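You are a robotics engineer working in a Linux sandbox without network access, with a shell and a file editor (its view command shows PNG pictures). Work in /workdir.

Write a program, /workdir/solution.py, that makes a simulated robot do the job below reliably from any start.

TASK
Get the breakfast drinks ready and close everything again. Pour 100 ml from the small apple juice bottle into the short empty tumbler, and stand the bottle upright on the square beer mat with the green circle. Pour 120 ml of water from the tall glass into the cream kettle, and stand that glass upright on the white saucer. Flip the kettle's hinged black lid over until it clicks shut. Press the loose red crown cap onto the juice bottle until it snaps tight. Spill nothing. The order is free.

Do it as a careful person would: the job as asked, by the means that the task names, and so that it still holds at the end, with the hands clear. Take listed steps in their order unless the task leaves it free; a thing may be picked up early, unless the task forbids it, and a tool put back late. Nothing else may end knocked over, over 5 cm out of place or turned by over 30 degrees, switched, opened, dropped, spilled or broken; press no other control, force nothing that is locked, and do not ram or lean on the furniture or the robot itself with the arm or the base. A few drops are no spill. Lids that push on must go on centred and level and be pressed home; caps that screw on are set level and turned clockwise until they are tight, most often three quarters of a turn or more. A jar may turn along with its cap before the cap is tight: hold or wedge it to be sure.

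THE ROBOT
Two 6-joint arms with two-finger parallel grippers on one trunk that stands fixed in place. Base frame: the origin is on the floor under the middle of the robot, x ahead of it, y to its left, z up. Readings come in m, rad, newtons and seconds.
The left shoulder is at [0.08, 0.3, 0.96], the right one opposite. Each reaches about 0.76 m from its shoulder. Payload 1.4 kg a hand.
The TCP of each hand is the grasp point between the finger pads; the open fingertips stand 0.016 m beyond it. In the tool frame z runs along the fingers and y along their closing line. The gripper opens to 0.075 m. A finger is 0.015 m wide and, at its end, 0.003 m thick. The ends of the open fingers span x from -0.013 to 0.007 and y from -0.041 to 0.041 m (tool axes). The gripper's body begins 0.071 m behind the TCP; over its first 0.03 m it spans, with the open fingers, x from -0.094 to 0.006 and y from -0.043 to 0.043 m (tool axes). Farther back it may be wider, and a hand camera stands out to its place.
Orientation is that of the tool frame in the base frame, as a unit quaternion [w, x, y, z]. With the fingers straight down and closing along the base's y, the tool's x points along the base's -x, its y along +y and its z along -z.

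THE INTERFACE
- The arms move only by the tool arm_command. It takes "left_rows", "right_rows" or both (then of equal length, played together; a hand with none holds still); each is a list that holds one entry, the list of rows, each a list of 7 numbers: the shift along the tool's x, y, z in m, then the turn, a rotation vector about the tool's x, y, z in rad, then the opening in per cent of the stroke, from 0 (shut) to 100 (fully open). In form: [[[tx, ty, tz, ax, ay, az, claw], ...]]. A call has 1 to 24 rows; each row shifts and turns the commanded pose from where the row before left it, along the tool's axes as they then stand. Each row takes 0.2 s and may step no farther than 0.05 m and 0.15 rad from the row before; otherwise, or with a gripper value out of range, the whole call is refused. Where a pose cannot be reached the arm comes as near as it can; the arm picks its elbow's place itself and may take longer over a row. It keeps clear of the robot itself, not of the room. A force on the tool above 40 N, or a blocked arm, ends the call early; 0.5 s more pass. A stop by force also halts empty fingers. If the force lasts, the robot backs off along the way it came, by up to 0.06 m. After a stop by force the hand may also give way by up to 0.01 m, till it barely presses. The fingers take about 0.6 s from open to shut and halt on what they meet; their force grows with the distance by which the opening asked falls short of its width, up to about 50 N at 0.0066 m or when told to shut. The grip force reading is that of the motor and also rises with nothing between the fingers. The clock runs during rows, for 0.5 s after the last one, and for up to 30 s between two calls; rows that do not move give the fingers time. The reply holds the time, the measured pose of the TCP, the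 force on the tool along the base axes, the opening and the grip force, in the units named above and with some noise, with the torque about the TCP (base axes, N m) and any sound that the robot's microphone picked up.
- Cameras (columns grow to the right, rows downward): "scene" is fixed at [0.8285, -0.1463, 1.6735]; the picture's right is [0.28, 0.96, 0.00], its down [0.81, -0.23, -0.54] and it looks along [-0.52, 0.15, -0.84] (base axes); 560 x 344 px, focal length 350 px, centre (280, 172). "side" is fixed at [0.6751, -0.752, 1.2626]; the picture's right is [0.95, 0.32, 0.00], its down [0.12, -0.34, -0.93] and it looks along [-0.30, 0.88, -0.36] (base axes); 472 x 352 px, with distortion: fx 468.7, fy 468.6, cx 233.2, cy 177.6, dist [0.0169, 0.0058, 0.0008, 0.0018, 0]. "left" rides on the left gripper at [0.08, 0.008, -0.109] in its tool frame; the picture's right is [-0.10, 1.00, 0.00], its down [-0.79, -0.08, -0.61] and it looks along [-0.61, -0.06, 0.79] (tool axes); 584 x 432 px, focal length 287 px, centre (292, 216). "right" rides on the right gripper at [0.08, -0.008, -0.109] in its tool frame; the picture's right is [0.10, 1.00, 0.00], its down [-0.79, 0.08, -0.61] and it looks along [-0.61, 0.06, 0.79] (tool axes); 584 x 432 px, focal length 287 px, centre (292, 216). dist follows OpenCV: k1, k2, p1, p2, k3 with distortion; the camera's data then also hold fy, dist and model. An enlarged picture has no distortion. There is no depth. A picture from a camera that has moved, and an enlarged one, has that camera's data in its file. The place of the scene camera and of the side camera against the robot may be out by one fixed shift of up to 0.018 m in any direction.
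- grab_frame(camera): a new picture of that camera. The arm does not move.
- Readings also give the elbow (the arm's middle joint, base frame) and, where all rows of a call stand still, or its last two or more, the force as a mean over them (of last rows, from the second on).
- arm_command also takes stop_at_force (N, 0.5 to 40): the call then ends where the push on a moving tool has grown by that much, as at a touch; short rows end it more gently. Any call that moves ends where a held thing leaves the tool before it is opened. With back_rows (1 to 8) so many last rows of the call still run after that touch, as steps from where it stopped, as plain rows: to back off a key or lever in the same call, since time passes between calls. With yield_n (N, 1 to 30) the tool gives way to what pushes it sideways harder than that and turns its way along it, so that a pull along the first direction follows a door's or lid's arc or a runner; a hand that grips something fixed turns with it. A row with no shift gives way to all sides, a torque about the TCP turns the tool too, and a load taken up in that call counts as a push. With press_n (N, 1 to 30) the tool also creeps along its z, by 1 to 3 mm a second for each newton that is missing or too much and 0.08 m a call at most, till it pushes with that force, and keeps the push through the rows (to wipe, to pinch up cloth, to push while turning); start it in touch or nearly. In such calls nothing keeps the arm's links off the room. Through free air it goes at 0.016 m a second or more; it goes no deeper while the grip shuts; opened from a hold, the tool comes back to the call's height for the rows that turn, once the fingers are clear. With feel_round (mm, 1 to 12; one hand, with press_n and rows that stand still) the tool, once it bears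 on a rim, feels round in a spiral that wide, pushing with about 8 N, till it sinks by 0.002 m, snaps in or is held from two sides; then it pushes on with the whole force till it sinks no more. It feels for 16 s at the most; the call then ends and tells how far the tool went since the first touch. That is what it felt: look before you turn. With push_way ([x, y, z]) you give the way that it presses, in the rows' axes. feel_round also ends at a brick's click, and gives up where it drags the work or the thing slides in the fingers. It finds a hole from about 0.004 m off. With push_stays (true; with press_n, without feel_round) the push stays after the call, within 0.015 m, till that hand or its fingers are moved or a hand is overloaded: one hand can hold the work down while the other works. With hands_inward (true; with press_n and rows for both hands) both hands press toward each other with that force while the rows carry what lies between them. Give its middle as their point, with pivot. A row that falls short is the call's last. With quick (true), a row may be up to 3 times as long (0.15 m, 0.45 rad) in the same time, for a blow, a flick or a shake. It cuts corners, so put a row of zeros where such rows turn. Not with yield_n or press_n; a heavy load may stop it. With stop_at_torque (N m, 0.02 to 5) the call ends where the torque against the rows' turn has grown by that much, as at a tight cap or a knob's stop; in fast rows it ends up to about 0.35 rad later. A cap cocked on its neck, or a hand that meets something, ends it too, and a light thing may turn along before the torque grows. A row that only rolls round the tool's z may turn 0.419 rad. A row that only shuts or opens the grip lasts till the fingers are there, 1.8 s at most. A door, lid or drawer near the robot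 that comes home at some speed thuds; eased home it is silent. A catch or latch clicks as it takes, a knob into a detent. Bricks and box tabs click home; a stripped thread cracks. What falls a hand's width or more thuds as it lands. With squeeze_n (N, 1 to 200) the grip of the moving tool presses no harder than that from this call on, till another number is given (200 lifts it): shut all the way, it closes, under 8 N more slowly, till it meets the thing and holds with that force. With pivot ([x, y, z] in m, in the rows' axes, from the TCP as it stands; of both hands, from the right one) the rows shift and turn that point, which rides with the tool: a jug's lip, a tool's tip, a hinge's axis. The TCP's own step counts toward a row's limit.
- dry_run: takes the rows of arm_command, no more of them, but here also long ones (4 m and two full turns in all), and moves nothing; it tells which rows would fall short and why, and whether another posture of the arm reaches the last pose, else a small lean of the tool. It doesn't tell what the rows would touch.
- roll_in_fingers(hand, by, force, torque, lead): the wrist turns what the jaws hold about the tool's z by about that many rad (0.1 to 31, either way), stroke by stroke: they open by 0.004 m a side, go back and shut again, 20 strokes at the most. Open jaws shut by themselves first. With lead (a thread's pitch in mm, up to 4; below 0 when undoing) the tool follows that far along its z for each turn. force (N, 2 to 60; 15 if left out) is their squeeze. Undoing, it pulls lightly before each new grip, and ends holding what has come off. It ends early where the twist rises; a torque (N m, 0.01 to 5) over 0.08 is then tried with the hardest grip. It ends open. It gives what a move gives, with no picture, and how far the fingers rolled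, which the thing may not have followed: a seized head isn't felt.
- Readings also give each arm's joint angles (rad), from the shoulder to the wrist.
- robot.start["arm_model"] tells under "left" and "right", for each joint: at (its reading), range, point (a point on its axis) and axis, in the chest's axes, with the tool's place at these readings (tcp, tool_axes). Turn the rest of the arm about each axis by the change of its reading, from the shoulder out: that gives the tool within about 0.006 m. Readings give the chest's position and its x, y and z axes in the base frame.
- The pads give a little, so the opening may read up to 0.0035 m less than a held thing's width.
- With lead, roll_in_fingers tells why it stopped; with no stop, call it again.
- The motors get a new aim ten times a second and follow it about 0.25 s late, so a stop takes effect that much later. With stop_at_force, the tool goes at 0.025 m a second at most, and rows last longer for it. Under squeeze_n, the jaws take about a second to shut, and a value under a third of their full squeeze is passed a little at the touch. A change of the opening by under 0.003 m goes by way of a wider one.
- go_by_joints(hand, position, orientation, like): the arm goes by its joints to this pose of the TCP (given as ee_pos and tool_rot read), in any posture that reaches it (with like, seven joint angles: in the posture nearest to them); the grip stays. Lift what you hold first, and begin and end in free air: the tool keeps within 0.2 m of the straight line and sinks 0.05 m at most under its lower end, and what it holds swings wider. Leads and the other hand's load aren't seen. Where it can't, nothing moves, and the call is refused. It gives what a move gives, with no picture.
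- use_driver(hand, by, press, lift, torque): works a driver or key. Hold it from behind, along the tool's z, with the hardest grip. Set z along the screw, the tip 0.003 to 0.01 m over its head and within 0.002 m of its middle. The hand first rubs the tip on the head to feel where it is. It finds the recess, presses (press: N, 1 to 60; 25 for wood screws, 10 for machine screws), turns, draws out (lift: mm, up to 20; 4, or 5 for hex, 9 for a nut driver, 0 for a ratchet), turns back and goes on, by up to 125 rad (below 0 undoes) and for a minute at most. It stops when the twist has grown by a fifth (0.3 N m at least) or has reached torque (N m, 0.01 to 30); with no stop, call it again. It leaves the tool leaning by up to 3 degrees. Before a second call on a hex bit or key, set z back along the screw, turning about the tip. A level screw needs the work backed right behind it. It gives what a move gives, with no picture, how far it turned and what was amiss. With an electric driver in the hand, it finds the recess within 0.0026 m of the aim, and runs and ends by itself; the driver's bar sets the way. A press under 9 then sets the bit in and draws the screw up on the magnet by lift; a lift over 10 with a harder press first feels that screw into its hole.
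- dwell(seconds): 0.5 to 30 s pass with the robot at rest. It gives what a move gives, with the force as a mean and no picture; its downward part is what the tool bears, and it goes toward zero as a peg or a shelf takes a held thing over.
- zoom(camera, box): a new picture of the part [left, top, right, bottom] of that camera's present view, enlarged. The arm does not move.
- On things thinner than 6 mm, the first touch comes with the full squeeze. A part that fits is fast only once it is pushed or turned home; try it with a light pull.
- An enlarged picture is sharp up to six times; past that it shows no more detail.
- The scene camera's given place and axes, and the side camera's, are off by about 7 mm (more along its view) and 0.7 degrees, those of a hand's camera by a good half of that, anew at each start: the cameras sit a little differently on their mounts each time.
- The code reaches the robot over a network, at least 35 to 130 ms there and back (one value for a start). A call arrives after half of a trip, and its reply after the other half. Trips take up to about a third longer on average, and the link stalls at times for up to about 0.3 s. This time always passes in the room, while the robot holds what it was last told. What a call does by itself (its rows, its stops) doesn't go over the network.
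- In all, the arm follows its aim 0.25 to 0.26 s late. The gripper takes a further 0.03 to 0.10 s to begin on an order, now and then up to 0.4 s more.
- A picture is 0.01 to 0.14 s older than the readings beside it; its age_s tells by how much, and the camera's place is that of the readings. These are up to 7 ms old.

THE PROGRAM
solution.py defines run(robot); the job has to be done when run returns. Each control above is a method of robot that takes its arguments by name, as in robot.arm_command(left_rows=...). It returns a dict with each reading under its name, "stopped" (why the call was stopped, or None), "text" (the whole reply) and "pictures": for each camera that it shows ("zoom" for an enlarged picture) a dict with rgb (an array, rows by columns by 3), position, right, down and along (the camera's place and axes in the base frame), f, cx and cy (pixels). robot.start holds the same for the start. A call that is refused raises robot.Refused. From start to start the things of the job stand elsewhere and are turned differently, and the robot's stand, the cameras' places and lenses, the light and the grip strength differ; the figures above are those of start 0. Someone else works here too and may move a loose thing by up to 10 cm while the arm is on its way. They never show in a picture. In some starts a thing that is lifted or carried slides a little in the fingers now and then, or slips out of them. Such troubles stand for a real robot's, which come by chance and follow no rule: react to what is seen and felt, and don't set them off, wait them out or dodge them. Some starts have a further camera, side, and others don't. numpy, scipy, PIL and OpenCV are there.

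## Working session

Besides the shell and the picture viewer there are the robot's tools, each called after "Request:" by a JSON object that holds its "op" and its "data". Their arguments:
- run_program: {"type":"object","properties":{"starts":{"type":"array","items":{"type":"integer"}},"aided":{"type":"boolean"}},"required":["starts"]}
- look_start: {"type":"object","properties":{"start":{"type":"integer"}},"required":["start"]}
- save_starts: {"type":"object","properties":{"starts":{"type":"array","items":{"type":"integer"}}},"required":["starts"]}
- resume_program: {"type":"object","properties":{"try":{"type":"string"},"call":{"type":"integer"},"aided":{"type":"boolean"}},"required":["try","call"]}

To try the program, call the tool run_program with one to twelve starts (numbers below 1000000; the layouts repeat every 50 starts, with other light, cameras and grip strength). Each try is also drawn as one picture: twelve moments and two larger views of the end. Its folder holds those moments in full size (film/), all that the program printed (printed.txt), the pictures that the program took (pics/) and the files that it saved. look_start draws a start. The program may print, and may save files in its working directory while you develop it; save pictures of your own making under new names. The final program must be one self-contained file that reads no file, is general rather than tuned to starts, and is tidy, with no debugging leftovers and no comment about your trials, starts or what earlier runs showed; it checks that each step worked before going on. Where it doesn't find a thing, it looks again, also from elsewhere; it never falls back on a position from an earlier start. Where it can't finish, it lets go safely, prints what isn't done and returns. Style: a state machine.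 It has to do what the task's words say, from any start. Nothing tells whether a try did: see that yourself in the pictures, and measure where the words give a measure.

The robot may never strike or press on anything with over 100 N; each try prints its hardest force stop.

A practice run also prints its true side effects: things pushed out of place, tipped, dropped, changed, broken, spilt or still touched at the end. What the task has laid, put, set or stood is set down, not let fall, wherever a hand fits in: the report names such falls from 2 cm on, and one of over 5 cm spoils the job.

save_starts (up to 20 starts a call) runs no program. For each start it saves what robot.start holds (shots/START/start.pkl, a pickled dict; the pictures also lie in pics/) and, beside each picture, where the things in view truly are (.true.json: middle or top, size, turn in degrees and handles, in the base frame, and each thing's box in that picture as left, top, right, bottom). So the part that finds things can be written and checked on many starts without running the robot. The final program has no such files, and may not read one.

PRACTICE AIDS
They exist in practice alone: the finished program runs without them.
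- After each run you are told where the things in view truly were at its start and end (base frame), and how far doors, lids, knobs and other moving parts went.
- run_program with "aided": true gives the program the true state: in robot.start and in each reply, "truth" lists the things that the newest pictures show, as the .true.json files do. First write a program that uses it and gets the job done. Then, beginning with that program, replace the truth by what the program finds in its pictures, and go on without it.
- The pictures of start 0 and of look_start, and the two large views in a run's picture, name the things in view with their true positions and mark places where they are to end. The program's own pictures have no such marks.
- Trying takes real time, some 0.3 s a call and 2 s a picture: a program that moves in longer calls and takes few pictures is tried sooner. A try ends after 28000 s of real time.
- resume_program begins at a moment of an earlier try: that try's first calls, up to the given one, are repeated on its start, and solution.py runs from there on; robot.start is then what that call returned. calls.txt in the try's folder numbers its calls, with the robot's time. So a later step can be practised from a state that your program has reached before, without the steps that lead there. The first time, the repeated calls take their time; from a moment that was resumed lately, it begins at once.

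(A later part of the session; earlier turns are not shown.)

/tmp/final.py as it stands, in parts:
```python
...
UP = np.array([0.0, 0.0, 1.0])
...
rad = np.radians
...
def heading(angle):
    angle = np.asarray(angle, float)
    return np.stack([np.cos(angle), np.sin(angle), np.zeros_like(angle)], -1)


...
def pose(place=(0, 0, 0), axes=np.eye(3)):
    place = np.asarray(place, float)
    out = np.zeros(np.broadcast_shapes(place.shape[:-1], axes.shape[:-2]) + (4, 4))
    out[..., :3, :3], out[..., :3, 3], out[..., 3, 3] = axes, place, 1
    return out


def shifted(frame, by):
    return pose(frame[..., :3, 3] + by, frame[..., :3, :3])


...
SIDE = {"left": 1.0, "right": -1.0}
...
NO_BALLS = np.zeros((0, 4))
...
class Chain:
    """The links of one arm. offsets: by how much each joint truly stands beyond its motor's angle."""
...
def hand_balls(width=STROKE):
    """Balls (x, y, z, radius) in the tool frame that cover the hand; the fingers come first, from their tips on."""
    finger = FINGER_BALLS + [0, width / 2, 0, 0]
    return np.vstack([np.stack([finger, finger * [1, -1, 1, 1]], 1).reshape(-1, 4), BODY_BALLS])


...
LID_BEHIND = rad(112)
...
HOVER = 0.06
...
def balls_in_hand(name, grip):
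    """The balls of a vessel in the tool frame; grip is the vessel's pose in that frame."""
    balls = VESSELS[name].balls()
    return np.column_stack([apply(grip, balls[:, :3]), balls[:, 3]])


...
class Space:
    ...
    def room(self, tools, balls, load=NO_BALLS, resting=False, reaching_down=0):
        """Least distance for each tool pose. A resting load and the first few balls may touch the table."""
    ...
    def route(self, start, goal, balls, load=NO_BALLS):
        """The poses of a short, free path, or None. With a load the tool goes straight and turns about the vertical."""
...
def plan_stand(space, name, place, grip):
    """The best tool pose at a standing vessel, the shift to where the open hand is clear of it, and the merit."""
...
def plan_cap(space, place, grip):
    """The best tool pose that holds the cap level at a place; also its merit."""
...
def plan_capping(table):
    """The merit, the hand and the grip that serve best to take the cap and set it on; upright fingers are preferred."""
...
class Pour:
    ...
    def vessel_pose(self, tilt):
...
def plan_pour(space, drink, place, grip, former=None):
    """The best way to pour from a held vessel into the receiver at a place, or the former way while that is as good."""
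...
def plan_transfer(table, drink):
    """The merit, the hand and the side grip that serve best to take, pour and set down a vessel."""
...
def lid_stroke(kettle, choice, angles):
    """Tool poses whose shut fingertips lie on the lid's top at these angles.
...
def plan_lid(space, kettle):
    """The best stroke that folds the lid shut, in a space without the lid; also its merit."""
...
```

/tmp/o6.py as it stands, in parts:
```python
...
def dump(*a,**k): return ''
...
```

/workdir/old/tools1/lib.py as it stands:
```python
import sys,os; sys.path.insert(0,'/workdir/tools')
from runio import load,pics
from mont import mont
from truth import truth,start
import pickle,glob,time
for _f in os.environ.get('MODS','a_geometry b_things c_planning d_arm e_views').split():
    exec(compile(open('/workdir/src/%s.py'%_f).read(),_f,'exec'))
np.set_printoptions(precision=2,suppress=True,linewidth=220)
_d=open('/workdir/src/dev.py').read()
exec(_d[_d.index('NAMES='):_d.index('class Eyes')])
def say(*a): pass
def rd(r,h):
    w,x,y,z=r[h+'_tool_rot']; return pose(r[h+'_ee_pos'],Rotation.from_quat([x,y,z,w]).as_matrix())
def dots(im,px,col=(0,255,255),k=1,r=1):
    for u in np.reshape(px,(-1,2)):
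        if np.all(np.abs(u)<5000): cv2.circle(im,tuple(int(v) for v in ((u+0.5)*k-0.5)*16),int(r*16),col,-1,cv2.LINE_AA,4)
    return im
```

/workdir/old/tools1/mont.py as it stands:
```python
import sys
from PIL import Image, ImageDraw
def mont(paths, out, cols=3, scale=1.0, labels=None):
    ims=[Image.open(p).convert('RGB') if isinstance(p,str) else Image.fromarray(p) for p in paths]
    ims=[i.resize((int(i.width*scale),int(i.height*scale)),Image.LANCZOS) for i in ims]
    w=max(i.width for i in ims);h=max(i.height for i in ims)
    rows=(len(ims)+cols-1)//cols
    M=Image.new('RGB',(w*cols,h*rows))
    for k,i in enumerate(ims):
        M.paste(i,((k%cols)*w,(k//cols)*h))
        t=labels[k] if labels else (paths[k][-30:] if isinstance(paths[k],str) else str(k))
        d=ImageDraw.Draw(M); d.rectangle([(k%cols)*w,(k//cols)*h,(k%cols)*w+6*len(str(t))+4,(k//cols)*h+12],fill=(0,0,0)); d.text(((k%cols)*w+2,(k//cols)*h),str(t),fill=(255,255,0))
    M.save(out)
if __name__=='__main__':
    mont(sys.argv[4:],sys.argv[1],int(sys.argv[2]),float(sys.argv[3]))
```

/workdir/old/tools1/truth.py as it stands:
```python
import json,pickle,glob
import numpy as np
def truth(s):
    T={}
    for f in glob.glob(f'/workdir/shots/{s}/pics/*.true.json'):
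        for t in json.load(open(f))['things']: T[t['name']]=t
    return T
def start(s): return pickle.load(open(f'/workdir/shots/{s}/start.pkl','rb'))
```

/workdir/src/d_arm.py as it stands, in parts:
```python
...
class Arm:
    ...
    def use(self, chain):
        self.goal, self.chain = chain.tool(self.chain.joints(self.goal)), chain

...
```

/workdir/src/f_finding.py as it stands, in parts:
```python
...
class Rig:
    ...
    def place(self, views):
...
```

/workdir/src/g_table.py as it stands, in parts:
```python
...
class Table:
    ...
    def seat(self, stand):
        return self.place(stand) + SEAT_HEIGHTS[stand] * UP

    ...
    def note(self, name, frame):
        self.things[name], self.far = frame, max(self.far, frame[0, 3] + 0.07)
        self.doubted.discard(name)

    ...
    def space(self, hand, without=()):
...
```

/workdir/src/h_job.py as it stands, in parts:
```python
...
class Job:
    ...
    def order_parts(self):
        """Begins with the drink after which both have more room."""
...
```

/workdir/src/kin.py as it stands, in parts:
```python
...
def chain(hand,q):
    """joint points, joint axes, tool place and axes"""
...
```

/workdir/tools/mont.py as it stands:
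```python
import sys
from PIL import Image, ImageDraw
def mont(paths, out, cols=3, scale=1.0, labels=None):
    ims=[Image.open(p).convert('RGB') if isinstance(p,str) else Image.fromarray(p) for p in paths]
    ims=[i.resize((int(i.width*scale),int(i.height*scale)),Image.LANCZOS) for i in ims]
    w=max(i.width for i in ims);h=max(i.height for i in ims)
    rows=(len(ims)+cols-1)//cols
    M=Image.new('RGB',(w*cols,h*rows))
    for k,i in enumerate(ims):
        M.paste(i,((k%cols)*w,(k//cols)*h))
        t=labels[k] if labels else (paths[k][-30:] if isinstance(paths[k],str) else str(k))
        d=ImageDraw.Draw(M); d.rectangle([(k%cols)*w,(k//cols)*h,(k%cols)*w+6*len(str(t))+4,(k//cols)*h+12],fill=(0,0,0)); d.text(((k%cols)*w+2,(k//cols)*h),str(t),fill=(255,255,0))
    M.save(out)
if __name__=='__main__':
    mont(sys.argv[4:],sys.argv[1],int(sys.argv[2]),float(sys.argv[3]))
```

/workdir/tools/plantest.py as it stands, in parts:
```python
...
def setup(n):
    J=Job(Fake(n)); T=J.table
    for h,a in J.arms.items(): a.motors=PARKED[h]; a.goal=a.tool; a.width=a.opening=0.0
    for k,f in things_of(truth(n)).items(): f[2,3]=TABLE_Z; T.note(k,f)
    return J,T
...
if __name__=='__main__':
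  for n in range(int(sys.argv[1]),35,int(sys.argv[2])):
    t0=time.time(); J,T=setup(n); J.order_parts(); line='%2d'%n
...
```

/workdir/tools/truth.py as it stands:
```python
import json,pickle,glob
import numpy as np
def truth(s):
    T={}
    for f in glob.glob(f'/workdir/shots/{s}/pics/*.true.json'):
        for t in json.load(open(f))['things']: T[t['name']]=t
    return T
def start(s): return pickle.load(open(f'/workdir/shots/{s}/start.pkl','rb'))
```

View /workdir/runs/067_start38/film.png

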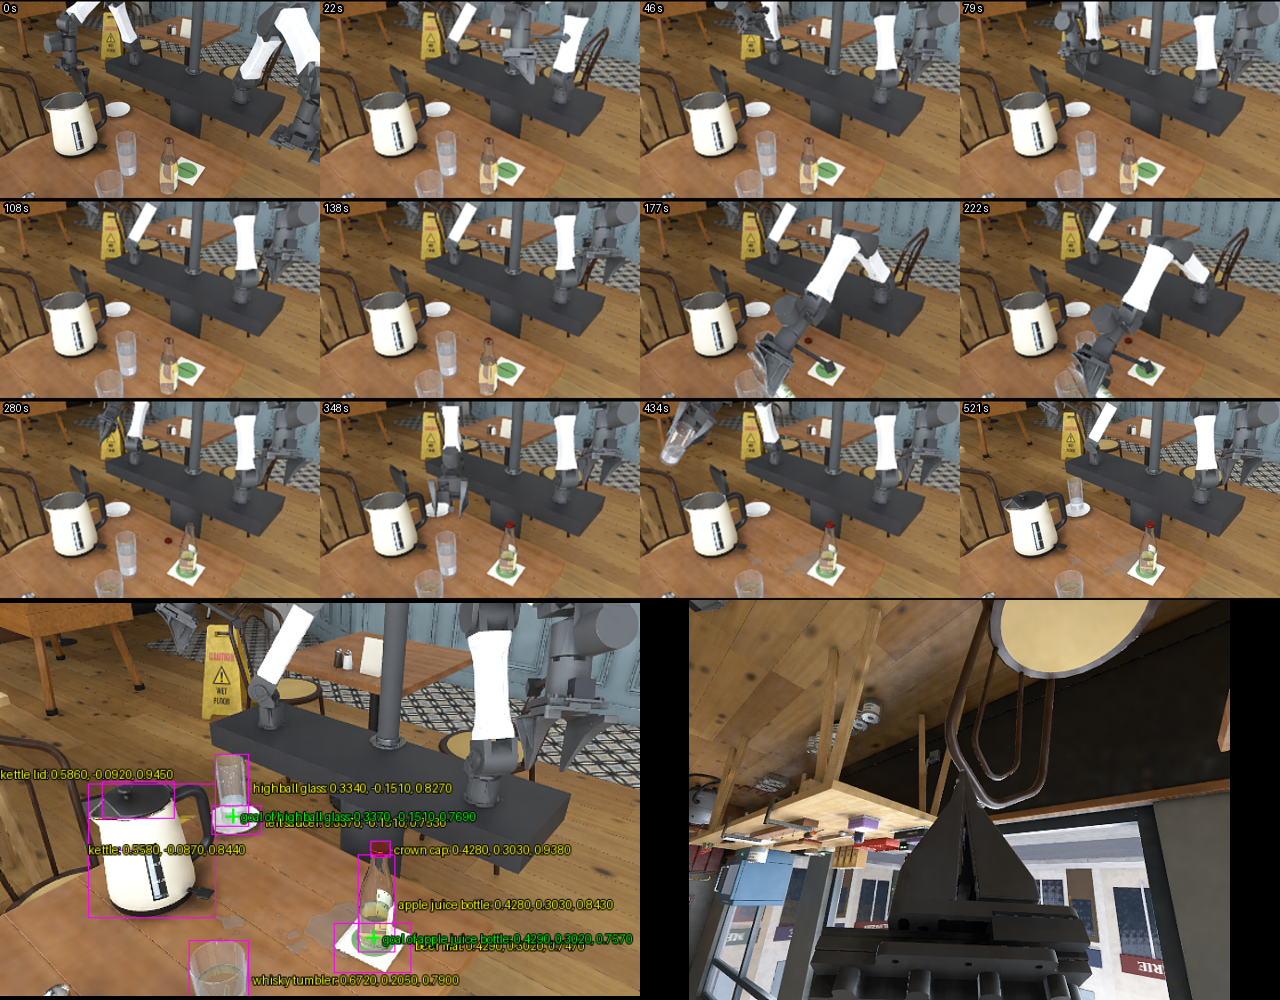

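View /workdir/runs/067_start39/film.png

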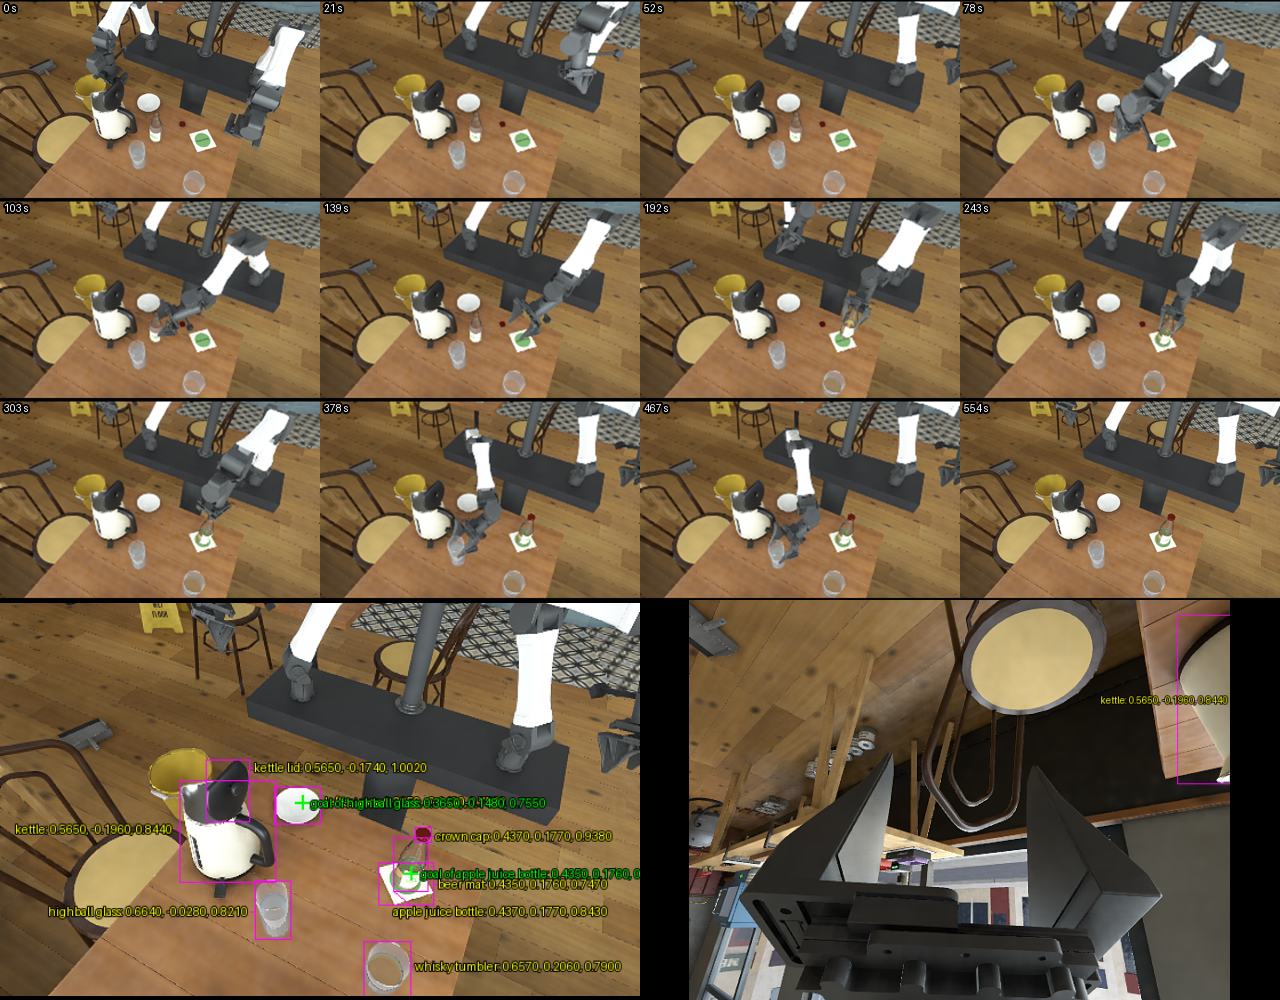

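```bash
cd /workdir; awk '$2>345 && $2<440' runs/067_start38/calls.txt | tr '\n' ';'; echo; ls runs/067_start38/pics/*.png | sed 's/.*\///' | tail -90 | tr '\n' ' '; cat runs/067_start38/pics/$(ls runs/067_start38/pics | grep json | tail -1)
```

```text
231 347.5 s arm_command;232 348.4 s go_by_joints;233 348.6 s zoom;234 348.7 s zoom;235 351.3 s arm_command;236 352.2 s go_by_joints;237 353.1 s go_by_joints;238 353.2 s zoom;239 353.3 s zoom;240 355.1 s arm_command;241 356.8 s arm_command;242 357.6 s go_by_joints;243 358.5 s go_by_joints;244 359.4 s go_by_joints;245 360.3 s go_by_joints;246 361.1 s go_by_joints;247 361.3 s grab_frame;248 361.4 s zoom;249 361.6 s zoom;250 361.8 s zoom;251 362.0 s zoom;252 365.3 s arm_command;253 366.2 s go_by_joints;254 368.3 s dwell;255 370.1 s arm_command;256 371.0 s go_by_joints;257 376.2 s arm_command;258 376.4 s zoom;259 376.6 s zoom;260 376.8 s zoom;261 377.0 s zoom;262 377.2 s zoom;263 382.7 s arm_command;264 382.8 s grab_frame;265 383.1 s zoom;266 383.2 s zoom;267 388.7 s arm_command;268 388.8 s zoom;269 399.0 s arm_command;270 399.9 s go_by_joints;271 400.0 s zoom;272 400.1 s zoom;273 402.8 s arm_command;274 403.6 s go_by_joints;275 403.8 s zoom;276 403.9 s zoom;277 405.8 s arm_command;278 406.6 s go_by_joints;279 408.3 s arm_command;280 409.1 s go_by_joints;281 410.0 s go_by_joints;282 410.9 s go_by_joints;283 411.8 s go_by_joints;284 412.6 s go_by_joints;285 412.8 s grab_frame;286 412.9 s zoom;287 413.1 s zoom;288 413.3 s zoom;289 413.5 s zoom;290 417.8 s arm_command;291 421.3 s arm_command;292 421.4 s zoom;293 424.5 s arm_command;294 424.6 s zoom;295 425.6 s go_by_joints;296 426.5 s go_by_joints;297 427.4 s go_by_joints;298 428.2 s go_by_joints;299 433.8 s arm_command;300 436.8 s arm_command;301 437.0 s grab_frame;302 437.1 s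 zoom;303 438.8 s dwell;304 438.9 s zoom;305 439.2 s zoom;306 439.4 s zoom;307 439.6 s zoom;
212_zoom.png 215_zoom.png 216_zoom.png 217_zoom.png 218_zoom.png 219_zoom.png 222_zoom.png 223_zoom.png 225_zoom.png 226_zoom.png 227_zoom.png 232_zoom.png 236_zoom.png 237_zoom.png 238_zoom.png 241_zoom.png 243_zoom.png 260_zoom.png 261_zoom.png 262_zoom.png 263_zoom.png 264_zoom.png 268_zoom.png 269_zoom.png 273_zoom.png 274_zoom.png 282_right.png 283_zoom.png 284_zoom.png 285_zoom.png 286_zoom.png 294_zoom.png 295_zoom.png 296_zoom.png 297_zoom.png 298_zoom.png 300_left.png 301_zoom.png 302_zoom.png 305_zoom.png 308_zoom.png 309_zoom.png 312_zoom.png 313_zoom.png 323_right.png 324_zoom.png 325_zoom.png 326_zoom.png 327_zoom.png 330_zoom.png 332_zoom.png 340_right.png 341_zoom.png 343_zoom.png 344_zoom.png 345_zoom.png 346_zoom.png 348_zoom.png 350_zoom.png 360_right.png 361_zoom.png 364_zoom.png 365_zoom.png 366_zoom.png 367_zoom.png 369_right.png 370_zoom.png 371_zoom.png 382_zoom.png 383_zoom.png 384_zoom.png 385_zoom.png 386_zoom.png 389_zoom.png 392_zoom.png 394_zoom.png 395_zoom.png 396_zoom.png 397_zoom.png 399_zoom.png 402_zoom.png 403_zoom.png 410_zoom.png 411_zoom.png 412_zoom.png 413_zoom.png 414_zoom.png 415_zoom.png 416_zoom.png 417_zoom.png {"position": [0.98, 0.6564, 1.4078], "right": [-0.6439, 0.7651, 0.0], "down": [0.389, 0.3274, -0.8611], "along": [-0.6588, -0.5545, -0.5084], "f": 2004.8, "cx": 619.6, "cy": 204.7, "age_s": 0.117}
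```

```bash
cd /workdir; sed -i 's/range(int(sys.argv\[1\]),35,/range(int(sys.argv[1]),47,/' tools/plantest.py; (OMP_NUM_THREADS=1 python3 tools/plantest.py 35 2 > /tmp/pa.txt &  OMP_NUM_THREADS=1 python3 tools/plantest.py 36 2 > /tmp/pb.txt; wait); sort -n /tmp/pa.txt /tmp/pb.txt
```

```text
35 | gr p10 33 22 31 t -73 g144 [48 35 37 35] | lr 48 [27 51] | bl p21 25 33 25 t  73 g 51 [43 34 69 36] | cl p20 35 35 [35 38 33] 17s
36 | gl p10 33 25 35 t  72 g 65 [49 30 30 40] | lr 48 [28 52] | bl p21 25 34 22 t  72 g 50 [50 37 50 35] | cl p12 35 35 [36 30 34] 17s
37 | gl p10 34 32 34 t -73 g 59 [39 45 51 44] | lr 36 [14 58] | br p21 25 33 25 t -73 g 50 [34 24 24 28] | cl p 0 35 26 [36 29 33] 11s
38 | gr p10 34 22 26 t  73 g150 [44 29 29 32] | lr 48 [27 49] | bl p21 25 33 24 t  73 g 54 [40 26 26 46] | cl p12 35 35 [32 38 34] 19s
39 | bl p21 24 33 24 t  73 g 50 [50 43 48 52] | cl p12 35 35 [30 38 34] | gr p10 29 31 31 t -74 g 57 [44 24 35 42] | lr 46 [24 58] 12s
40 | bl p21 23 34 22 t  72 g 50 [50 28 45 35] | cl p 0 29 22 [31 26 30] | gr p10 34 28 29 t -75 g 69 [49 44 42 37] | ll 47 [26 58] 12s
41 | gl p10 32 31 33 t  72 g 58 [47 34 41 42] | lr 48 [26 58] | bl p21 25 34 22 t  72 g 53 [43 35 35 32] | cl p12 35 35 [33 38 34] 12s
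42 | bl p21 25 34 25 t  72 g 50 [36 23 23 37] | cl p20 35 35 [40 38 33] | gr p15 28 32 21 t -72 g 57 [39 18 33 30] | lr 46 [22 47] 20s
43 | gl p10 33 30 35 t -73 g 57 [44 33 35 34] | lr 38 [17 58] | bl p21 25 34 24 t -72 g 51 [43 47 47 49] | cl p12 35 35 [40 38 34] 10s
44 | gl p10 33 31 35 t -72 g 56 [31 33 33 47] | lr 36 [11 58] | bl p21 25 33 23 t  72 g 51 [26 28 28 29] | cl p12 35 35 [35 33 34] 11s
45 | bl p21 25 33 21 t  72 g 53 [39 35 35 39] | cl p 0  8 23 [26 26 30] | gr p10 33 31 28 t -75 g 57 [49 23 23 37] | lr 43 [24 56] 13s
46 | bl p21 25 33 23 t  73 g 50 [39 43 43 27] | cl p12 35 35 [40 33 34] | gr p10 32 24 33 t  72 g130 [37 35 51 47] | lr 47 [25 58] 14s
```

```bash
cd /workdir; P=runs/067_start38/pics; python3 tools/mont.py view/m.png 4 0.7 $P/273_zoom.png $P/274_zoom.png $P/282_right.png $P/283_zoom.png $P/284_zoom.png $P/285_zoom.png $P/286_zoom.png $P/294_zoom.png $P/296_zoom.png $P/297_zoom.png $P/298_zoom.png $P/300_left.png
```

```text
(no output)
```

View /workdir/view/m.png

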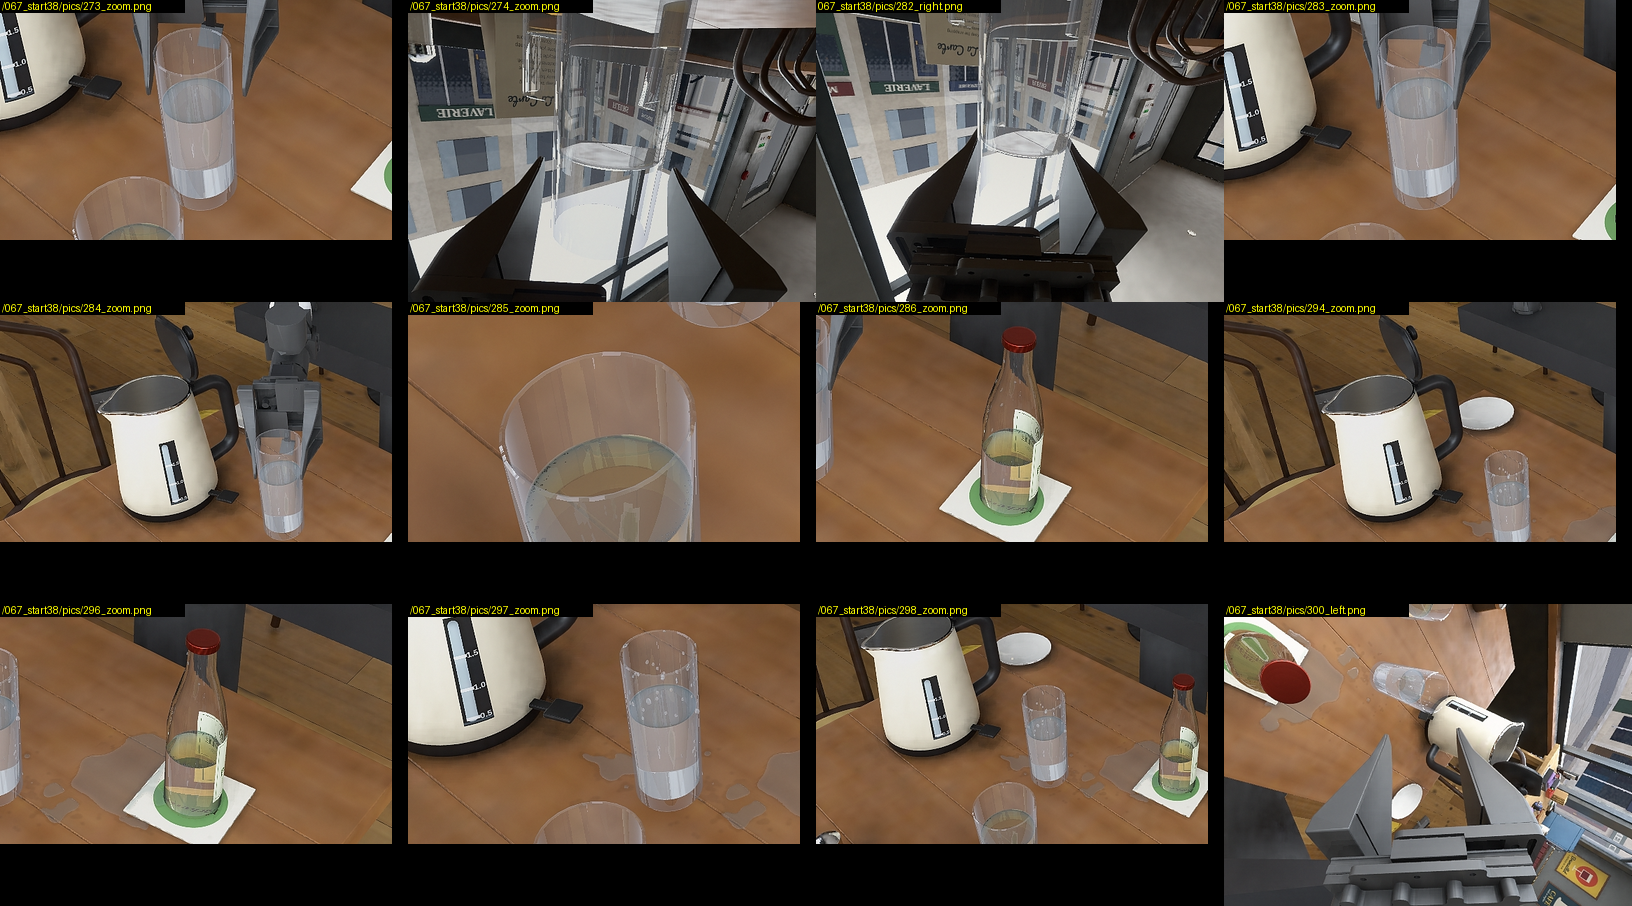

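```bash
cd /workdir; awk '$2>330 && $2<420' runs/067_start39/calls.txt | tr '\n' ';'; grep -n "class Rig" -A45 src/e_views.py; cat > tools/fuzz.py <<'E'
import sys; A=sys.argv[1:]; sys.argv=['x']
__name__='x'
exec(open('/workdir/tools/plantest.py').read())
CASES=[]
def leg(T,h,a,b,balls,load=NO_BALLS):
    sp=T.space(h); CASES.append((N,SEED,h,sp.chain.base,sp.chain.offsets,sp.posts[3:],sp.far,a,b,balls,load)); p=sp.route(a,b,balls,load)
    return 'NONE' if p is None else '%d'%(sp.room(p,balls,load).min()*1e3)
def fuzzed(n,seed,move):
    J,T=setup(n); rng=np.random.default_rng(1000*n+seed); note=''
    for k in T.things: T.things[k]=shifted(T.things[k],np.r_[rng.normal(0,0.003,2),0])
    for h,a in J.arms.items(): a.use(Chain(h,rng.normal(0,rad([0.5,0.7,0.7,2,2,2])),rng.normal(0,0.002,3)))
    if move:
        k=rng.choice(['bottle','glass','tumbler','kettle','mat','saucer','cap']); R={'bottle':.028,'glass':.03,'tumbler':.04,'kettle':.11,'mat':.06,'saucer':.06,'cap':.015}
        for _ in range(50):
            d=heading(rng.uniform(0,6.28))*rng.uniform(0.04,0.1); p=T.place(k)+d
            c=lambda o:T.place(o)+(0.03*T.things[o][:3,0] if o=='kettle' else 0)
            if 0.3<p[0]<0.72 and -0.26<p[1]<0.36 and all(np.linalg.norm(c(k)+d-c(o))>R[k]+R[o]+0.02 for o in R if o!=k):
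                T.note(k,shifted(T.things[k],d)); note=' %s%s'%(k,(d[:2]*1e3).round()); break
    return J,T,note
def whole(n,seed,move):
    global N,SEED; N,SEED=n,seed
    t0=time.time(); J,T,note=fuzzed(n,seed,move); J.order_parts(); line='%2d/%d'%(n,seed)
    for part in J.to_do[1:]:
        if part in J.drinks:
            d=J.drinks[part]; m,h,g=plan_transfer(T,d); park=J.arms[h].goal
            t1,a1,m1=plan_stand(T.space(h,[part]),part,T.place(part),g); r=[leg(T,h,park,shifted(t1,a1),hand_balls())]; T.things.pop(part)
            P=plan_pour(T.space(h),d,T.place(d.receiver),g); m2=P.merit; up=(P.vessel_pose(np.zeros(1))@np.linalg.inv(g))[0]
            t3,a3,m3=plan_stand(T.space(h,[d.stand]),part,T.seat(d.stand),g); hb,ld=hand_balls(0.06),balls_in_hand(part,g)
            r+=[leg(T,h,shifted(t1,HOVER*UP),up,hb,ld),leg(T,h,up,shifted(t3,HOVER*UP),hb,ld)]; T.note(part,pose(T.seat(d.stand))); r.append(leg(T,h,shifted(t3,a3),park,hand_balls()))
            line+=' | %s%s p%2.0f %2.0f %2.0f %2.0f g%3.0f [%s]'%(part[0],h[0],np.degrees(np.arcsin(-g[2,2])),m1*1e3,m2*1e3,m3*1e3,P.gap*1e3,' '.join(r))
        elif part=='cap':
            m,h,g=plan_capping(T); (t1,m1),(t2,m2)=plan_cap(T.space(h,['cap']),T.place('cap'),g),plan_cap(T.space(h,['cap','bottle']),T.place('bottle')+0.19*UP,g); park=J.arms[h].goal; hb=hand_balls(0.05)
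            r=[leg(T,h,park,shifted(t1,0.05*UP),hb)]; T.things.pop('cap'); r+=[leg(T,h,shifted(t1,0.05*UP),shifted(t2,0.045*UP),hb),leg(T,h,shifted(t2,0.04*UP),park,hb)]
            line+=' | c%s p%2.0f %2.0f %2.0f [%s]'%(h[0],np.degrees(np.arccos(-g[2,2])),m1*1e3,m2*1e3,' '.join(r))
        else:
            K=T.things['kettle']; c,m,h=max([(*plan_lid(T.space(h,['lid']),K),h) for h in SIDE],key=lambda x:x[1]); park=J.arms[h].goal
            r=[leg(T,h,park,lid_stroke(K,c,LID_BEHIND),hand_balls(0))]; T.lid_angle=0.0; r.append(leg(T,h,lid_stroke(K,c,rad(70)),park,hand_balls(0)))
            line+=' | l%s %2.0f [%s]'%(h[0],m*1e3,' '.join(r))
    print(line,note,'%.0fs'%(time.time()-t0),flush=True)
if A and A[0]!='lib':
    for job in eval(A[1]):
        whole(*job); pickle.dump(CASES,open('/tmp/cases_%s.pkl'%A[0],'wb'))
E
export OMP_NUM_THREADS=1; (python3 tools/fuzz.py a '[(39,s,0) for s in range(0,4)]' > /tmp/pa.txt & python3 tools/fuzz.py b '[(39,s,0) for s in range(4,8)]' > /tmp/pb.txt; wait); cat /tmp/pa.txt /tmp/pb.txt
nohup python3 tools/fuzz.py c '[(n,1,n%2) for n in range(47)]' > /tmp/pc.txt 2>&1 &
```

```text
228 330.7 s arm_command;229 331.5 s go_by_joints;230 332.2 s go_by_joints;231 332.3 s zoom;232 332.4 s zoom;233 334.2 s arm_command;234 335.8 s arm_command;235 336.6 s go_by_joints;236 337.4 s go_by_joints;237 338.2 s go_by_joints;238 339.0 s go_by_joints;239 339.8 s go_by_joints;240 339.9 s grab_frame;241 340.0 s zoom;242 340.1 s zoom;243 340.3 s zoom;244 340.5 s zoom;245 343.1 s arm_command;246 343.9 s go_by_joints;247 344.7 s go_by_joints;248 345.5 s go_by_joints;249 346.3 s go_by_joints;250 347.1 s go_by_joints;251 347.9 s go_by_joints;252 348.7 s go_by_joints;253 350.2 s arm_command;254 351.0 s go_by_joints;255 353.6 s arm_command;256 358.7 s arm_command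;257 358.8 s zoom;258 358.9 s zoom;259 359.1 s zoom;260 359.2 s zoom;261 359.4 s zoom;262 366.2 s arm_command;263 367.0 s go_by_joints;264 367.0 s zoom;265 367.1 s zoom;266 369.7 s arm_command;267 370.4 s go_by_joints;268 370.5 s zoom;269 370.6 s zoom;270 372.4 s arm_command;271 373.2 s go_by_joints;272 374.7 s arm_command;273 375.6 s go_by_joints;274 376.4 s go_by_joints;275 377.1 s go_by_joints;276 377.9 s go_by_joints;277 379.0 s go_by_joints;278 379.1 s grab_frame;279 379.2 s zoom;280 379.3 s zoom;281 379.4 s zoom;282 379.6 s zoom;283 381.8 s arm_command;284 382.6 s go_by_joints;285 383.4 s go_by_joints;286 384.2 s go_by_joints;287 385.0 s go_by_joints;288 385.8 s go_by_joints;289 386.6 s go_by_joints;290 387.4 s go_by_joints;291 389.0 s arm_command;292 389.8 s go_by_joints;293 392.4 s arm_command;294 397.1 s arm_command;295 397.1 s zoom;296 397.3 s zoom;297 397.5 s zoom;298 397.6 s zoom;299 397.9 s zoom;300 404.6 s arm_command;301 405.4 s go_by_joints;302 405.4 s zoom;303 405.5 s zoom;304 408.1 s arm_command;305 408.9 s go_by_joints;306 409.0 s zoom;307 409.0 s zoom;308 410.8 s arm_command;309 411.6 s go_by_joints;310 413.2 s arm_command;311 414.0 s go_by_joints;312 414.8 s go_by_joints;313 415.6 s go_by_joints;314 416.4 s go_by_joints;315 417.2 s go_by_joints;316 417.2 s grab_frame;317 417.3 s zoom;318 417.4 s zoom;319 417.5 s zoom;320 417.7 s zoom;39/0 | bl p21 24 33 24 g 51 [50 38 61 25] | cl p12 35 35 [32 37 34] | gr p10 27 31 29 g 64 [38 NONE 41 36] | lr 46 [24 58]  15s
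39/1 | bl p21 24 34 24 g 50 [31 32 36 30] | cl p12 33 35 [35 36 34] | gr p10 26 31 29 g 60 [38 NONE 51 37] | lr 46 [26 52]  17s
39/2 | bl p21 24 34 24 g 52 [30 30 30 28] | cl p12 35 35 [37 35 34] | gr p10 31 31 32 g 57 [46 26 51 42] | lr 46 [17 53]  16s
39/3 | bl p21 24 33 24 g 51 [50 33 40 50] | cl p12 35 35 [36 36 34] | gr p15 27 32 28 g 59 [37 NONE 39 40] | lr 46 [17 54]  17s
39/4 | bl p21 24 33 24 g 50 [50 40 40 28] | cl p12 35 35 [34 38 34] | gr p10 28 31 31 g 64 [38 14 37 34] | lr 46 [20 52]  15s
39/5 | bl p21 24 33 24 g 49 [50 38 57 26] | cl p12 35 35 [36 36 34] | gr p10 26 32 29 g 57 [40 20 37 32] | lr 46 [25 57]  15s
39/6 | bl p21 24 32 24 g 52 [50 42 42 29] | cl p12 35 35 [30 31 34] | gr p10 30 31 29 g 57 [43 24 36 36] | lr 46 [24 54]  16s
39/7 | bl p21 24 33 24 g 50 [50 34 49 51] | cl p12 35 35 [34 38 34] | gr p15 27 31 28 g 57 [42 NONE 40 41] | lr 46 [24 50]  16s
```

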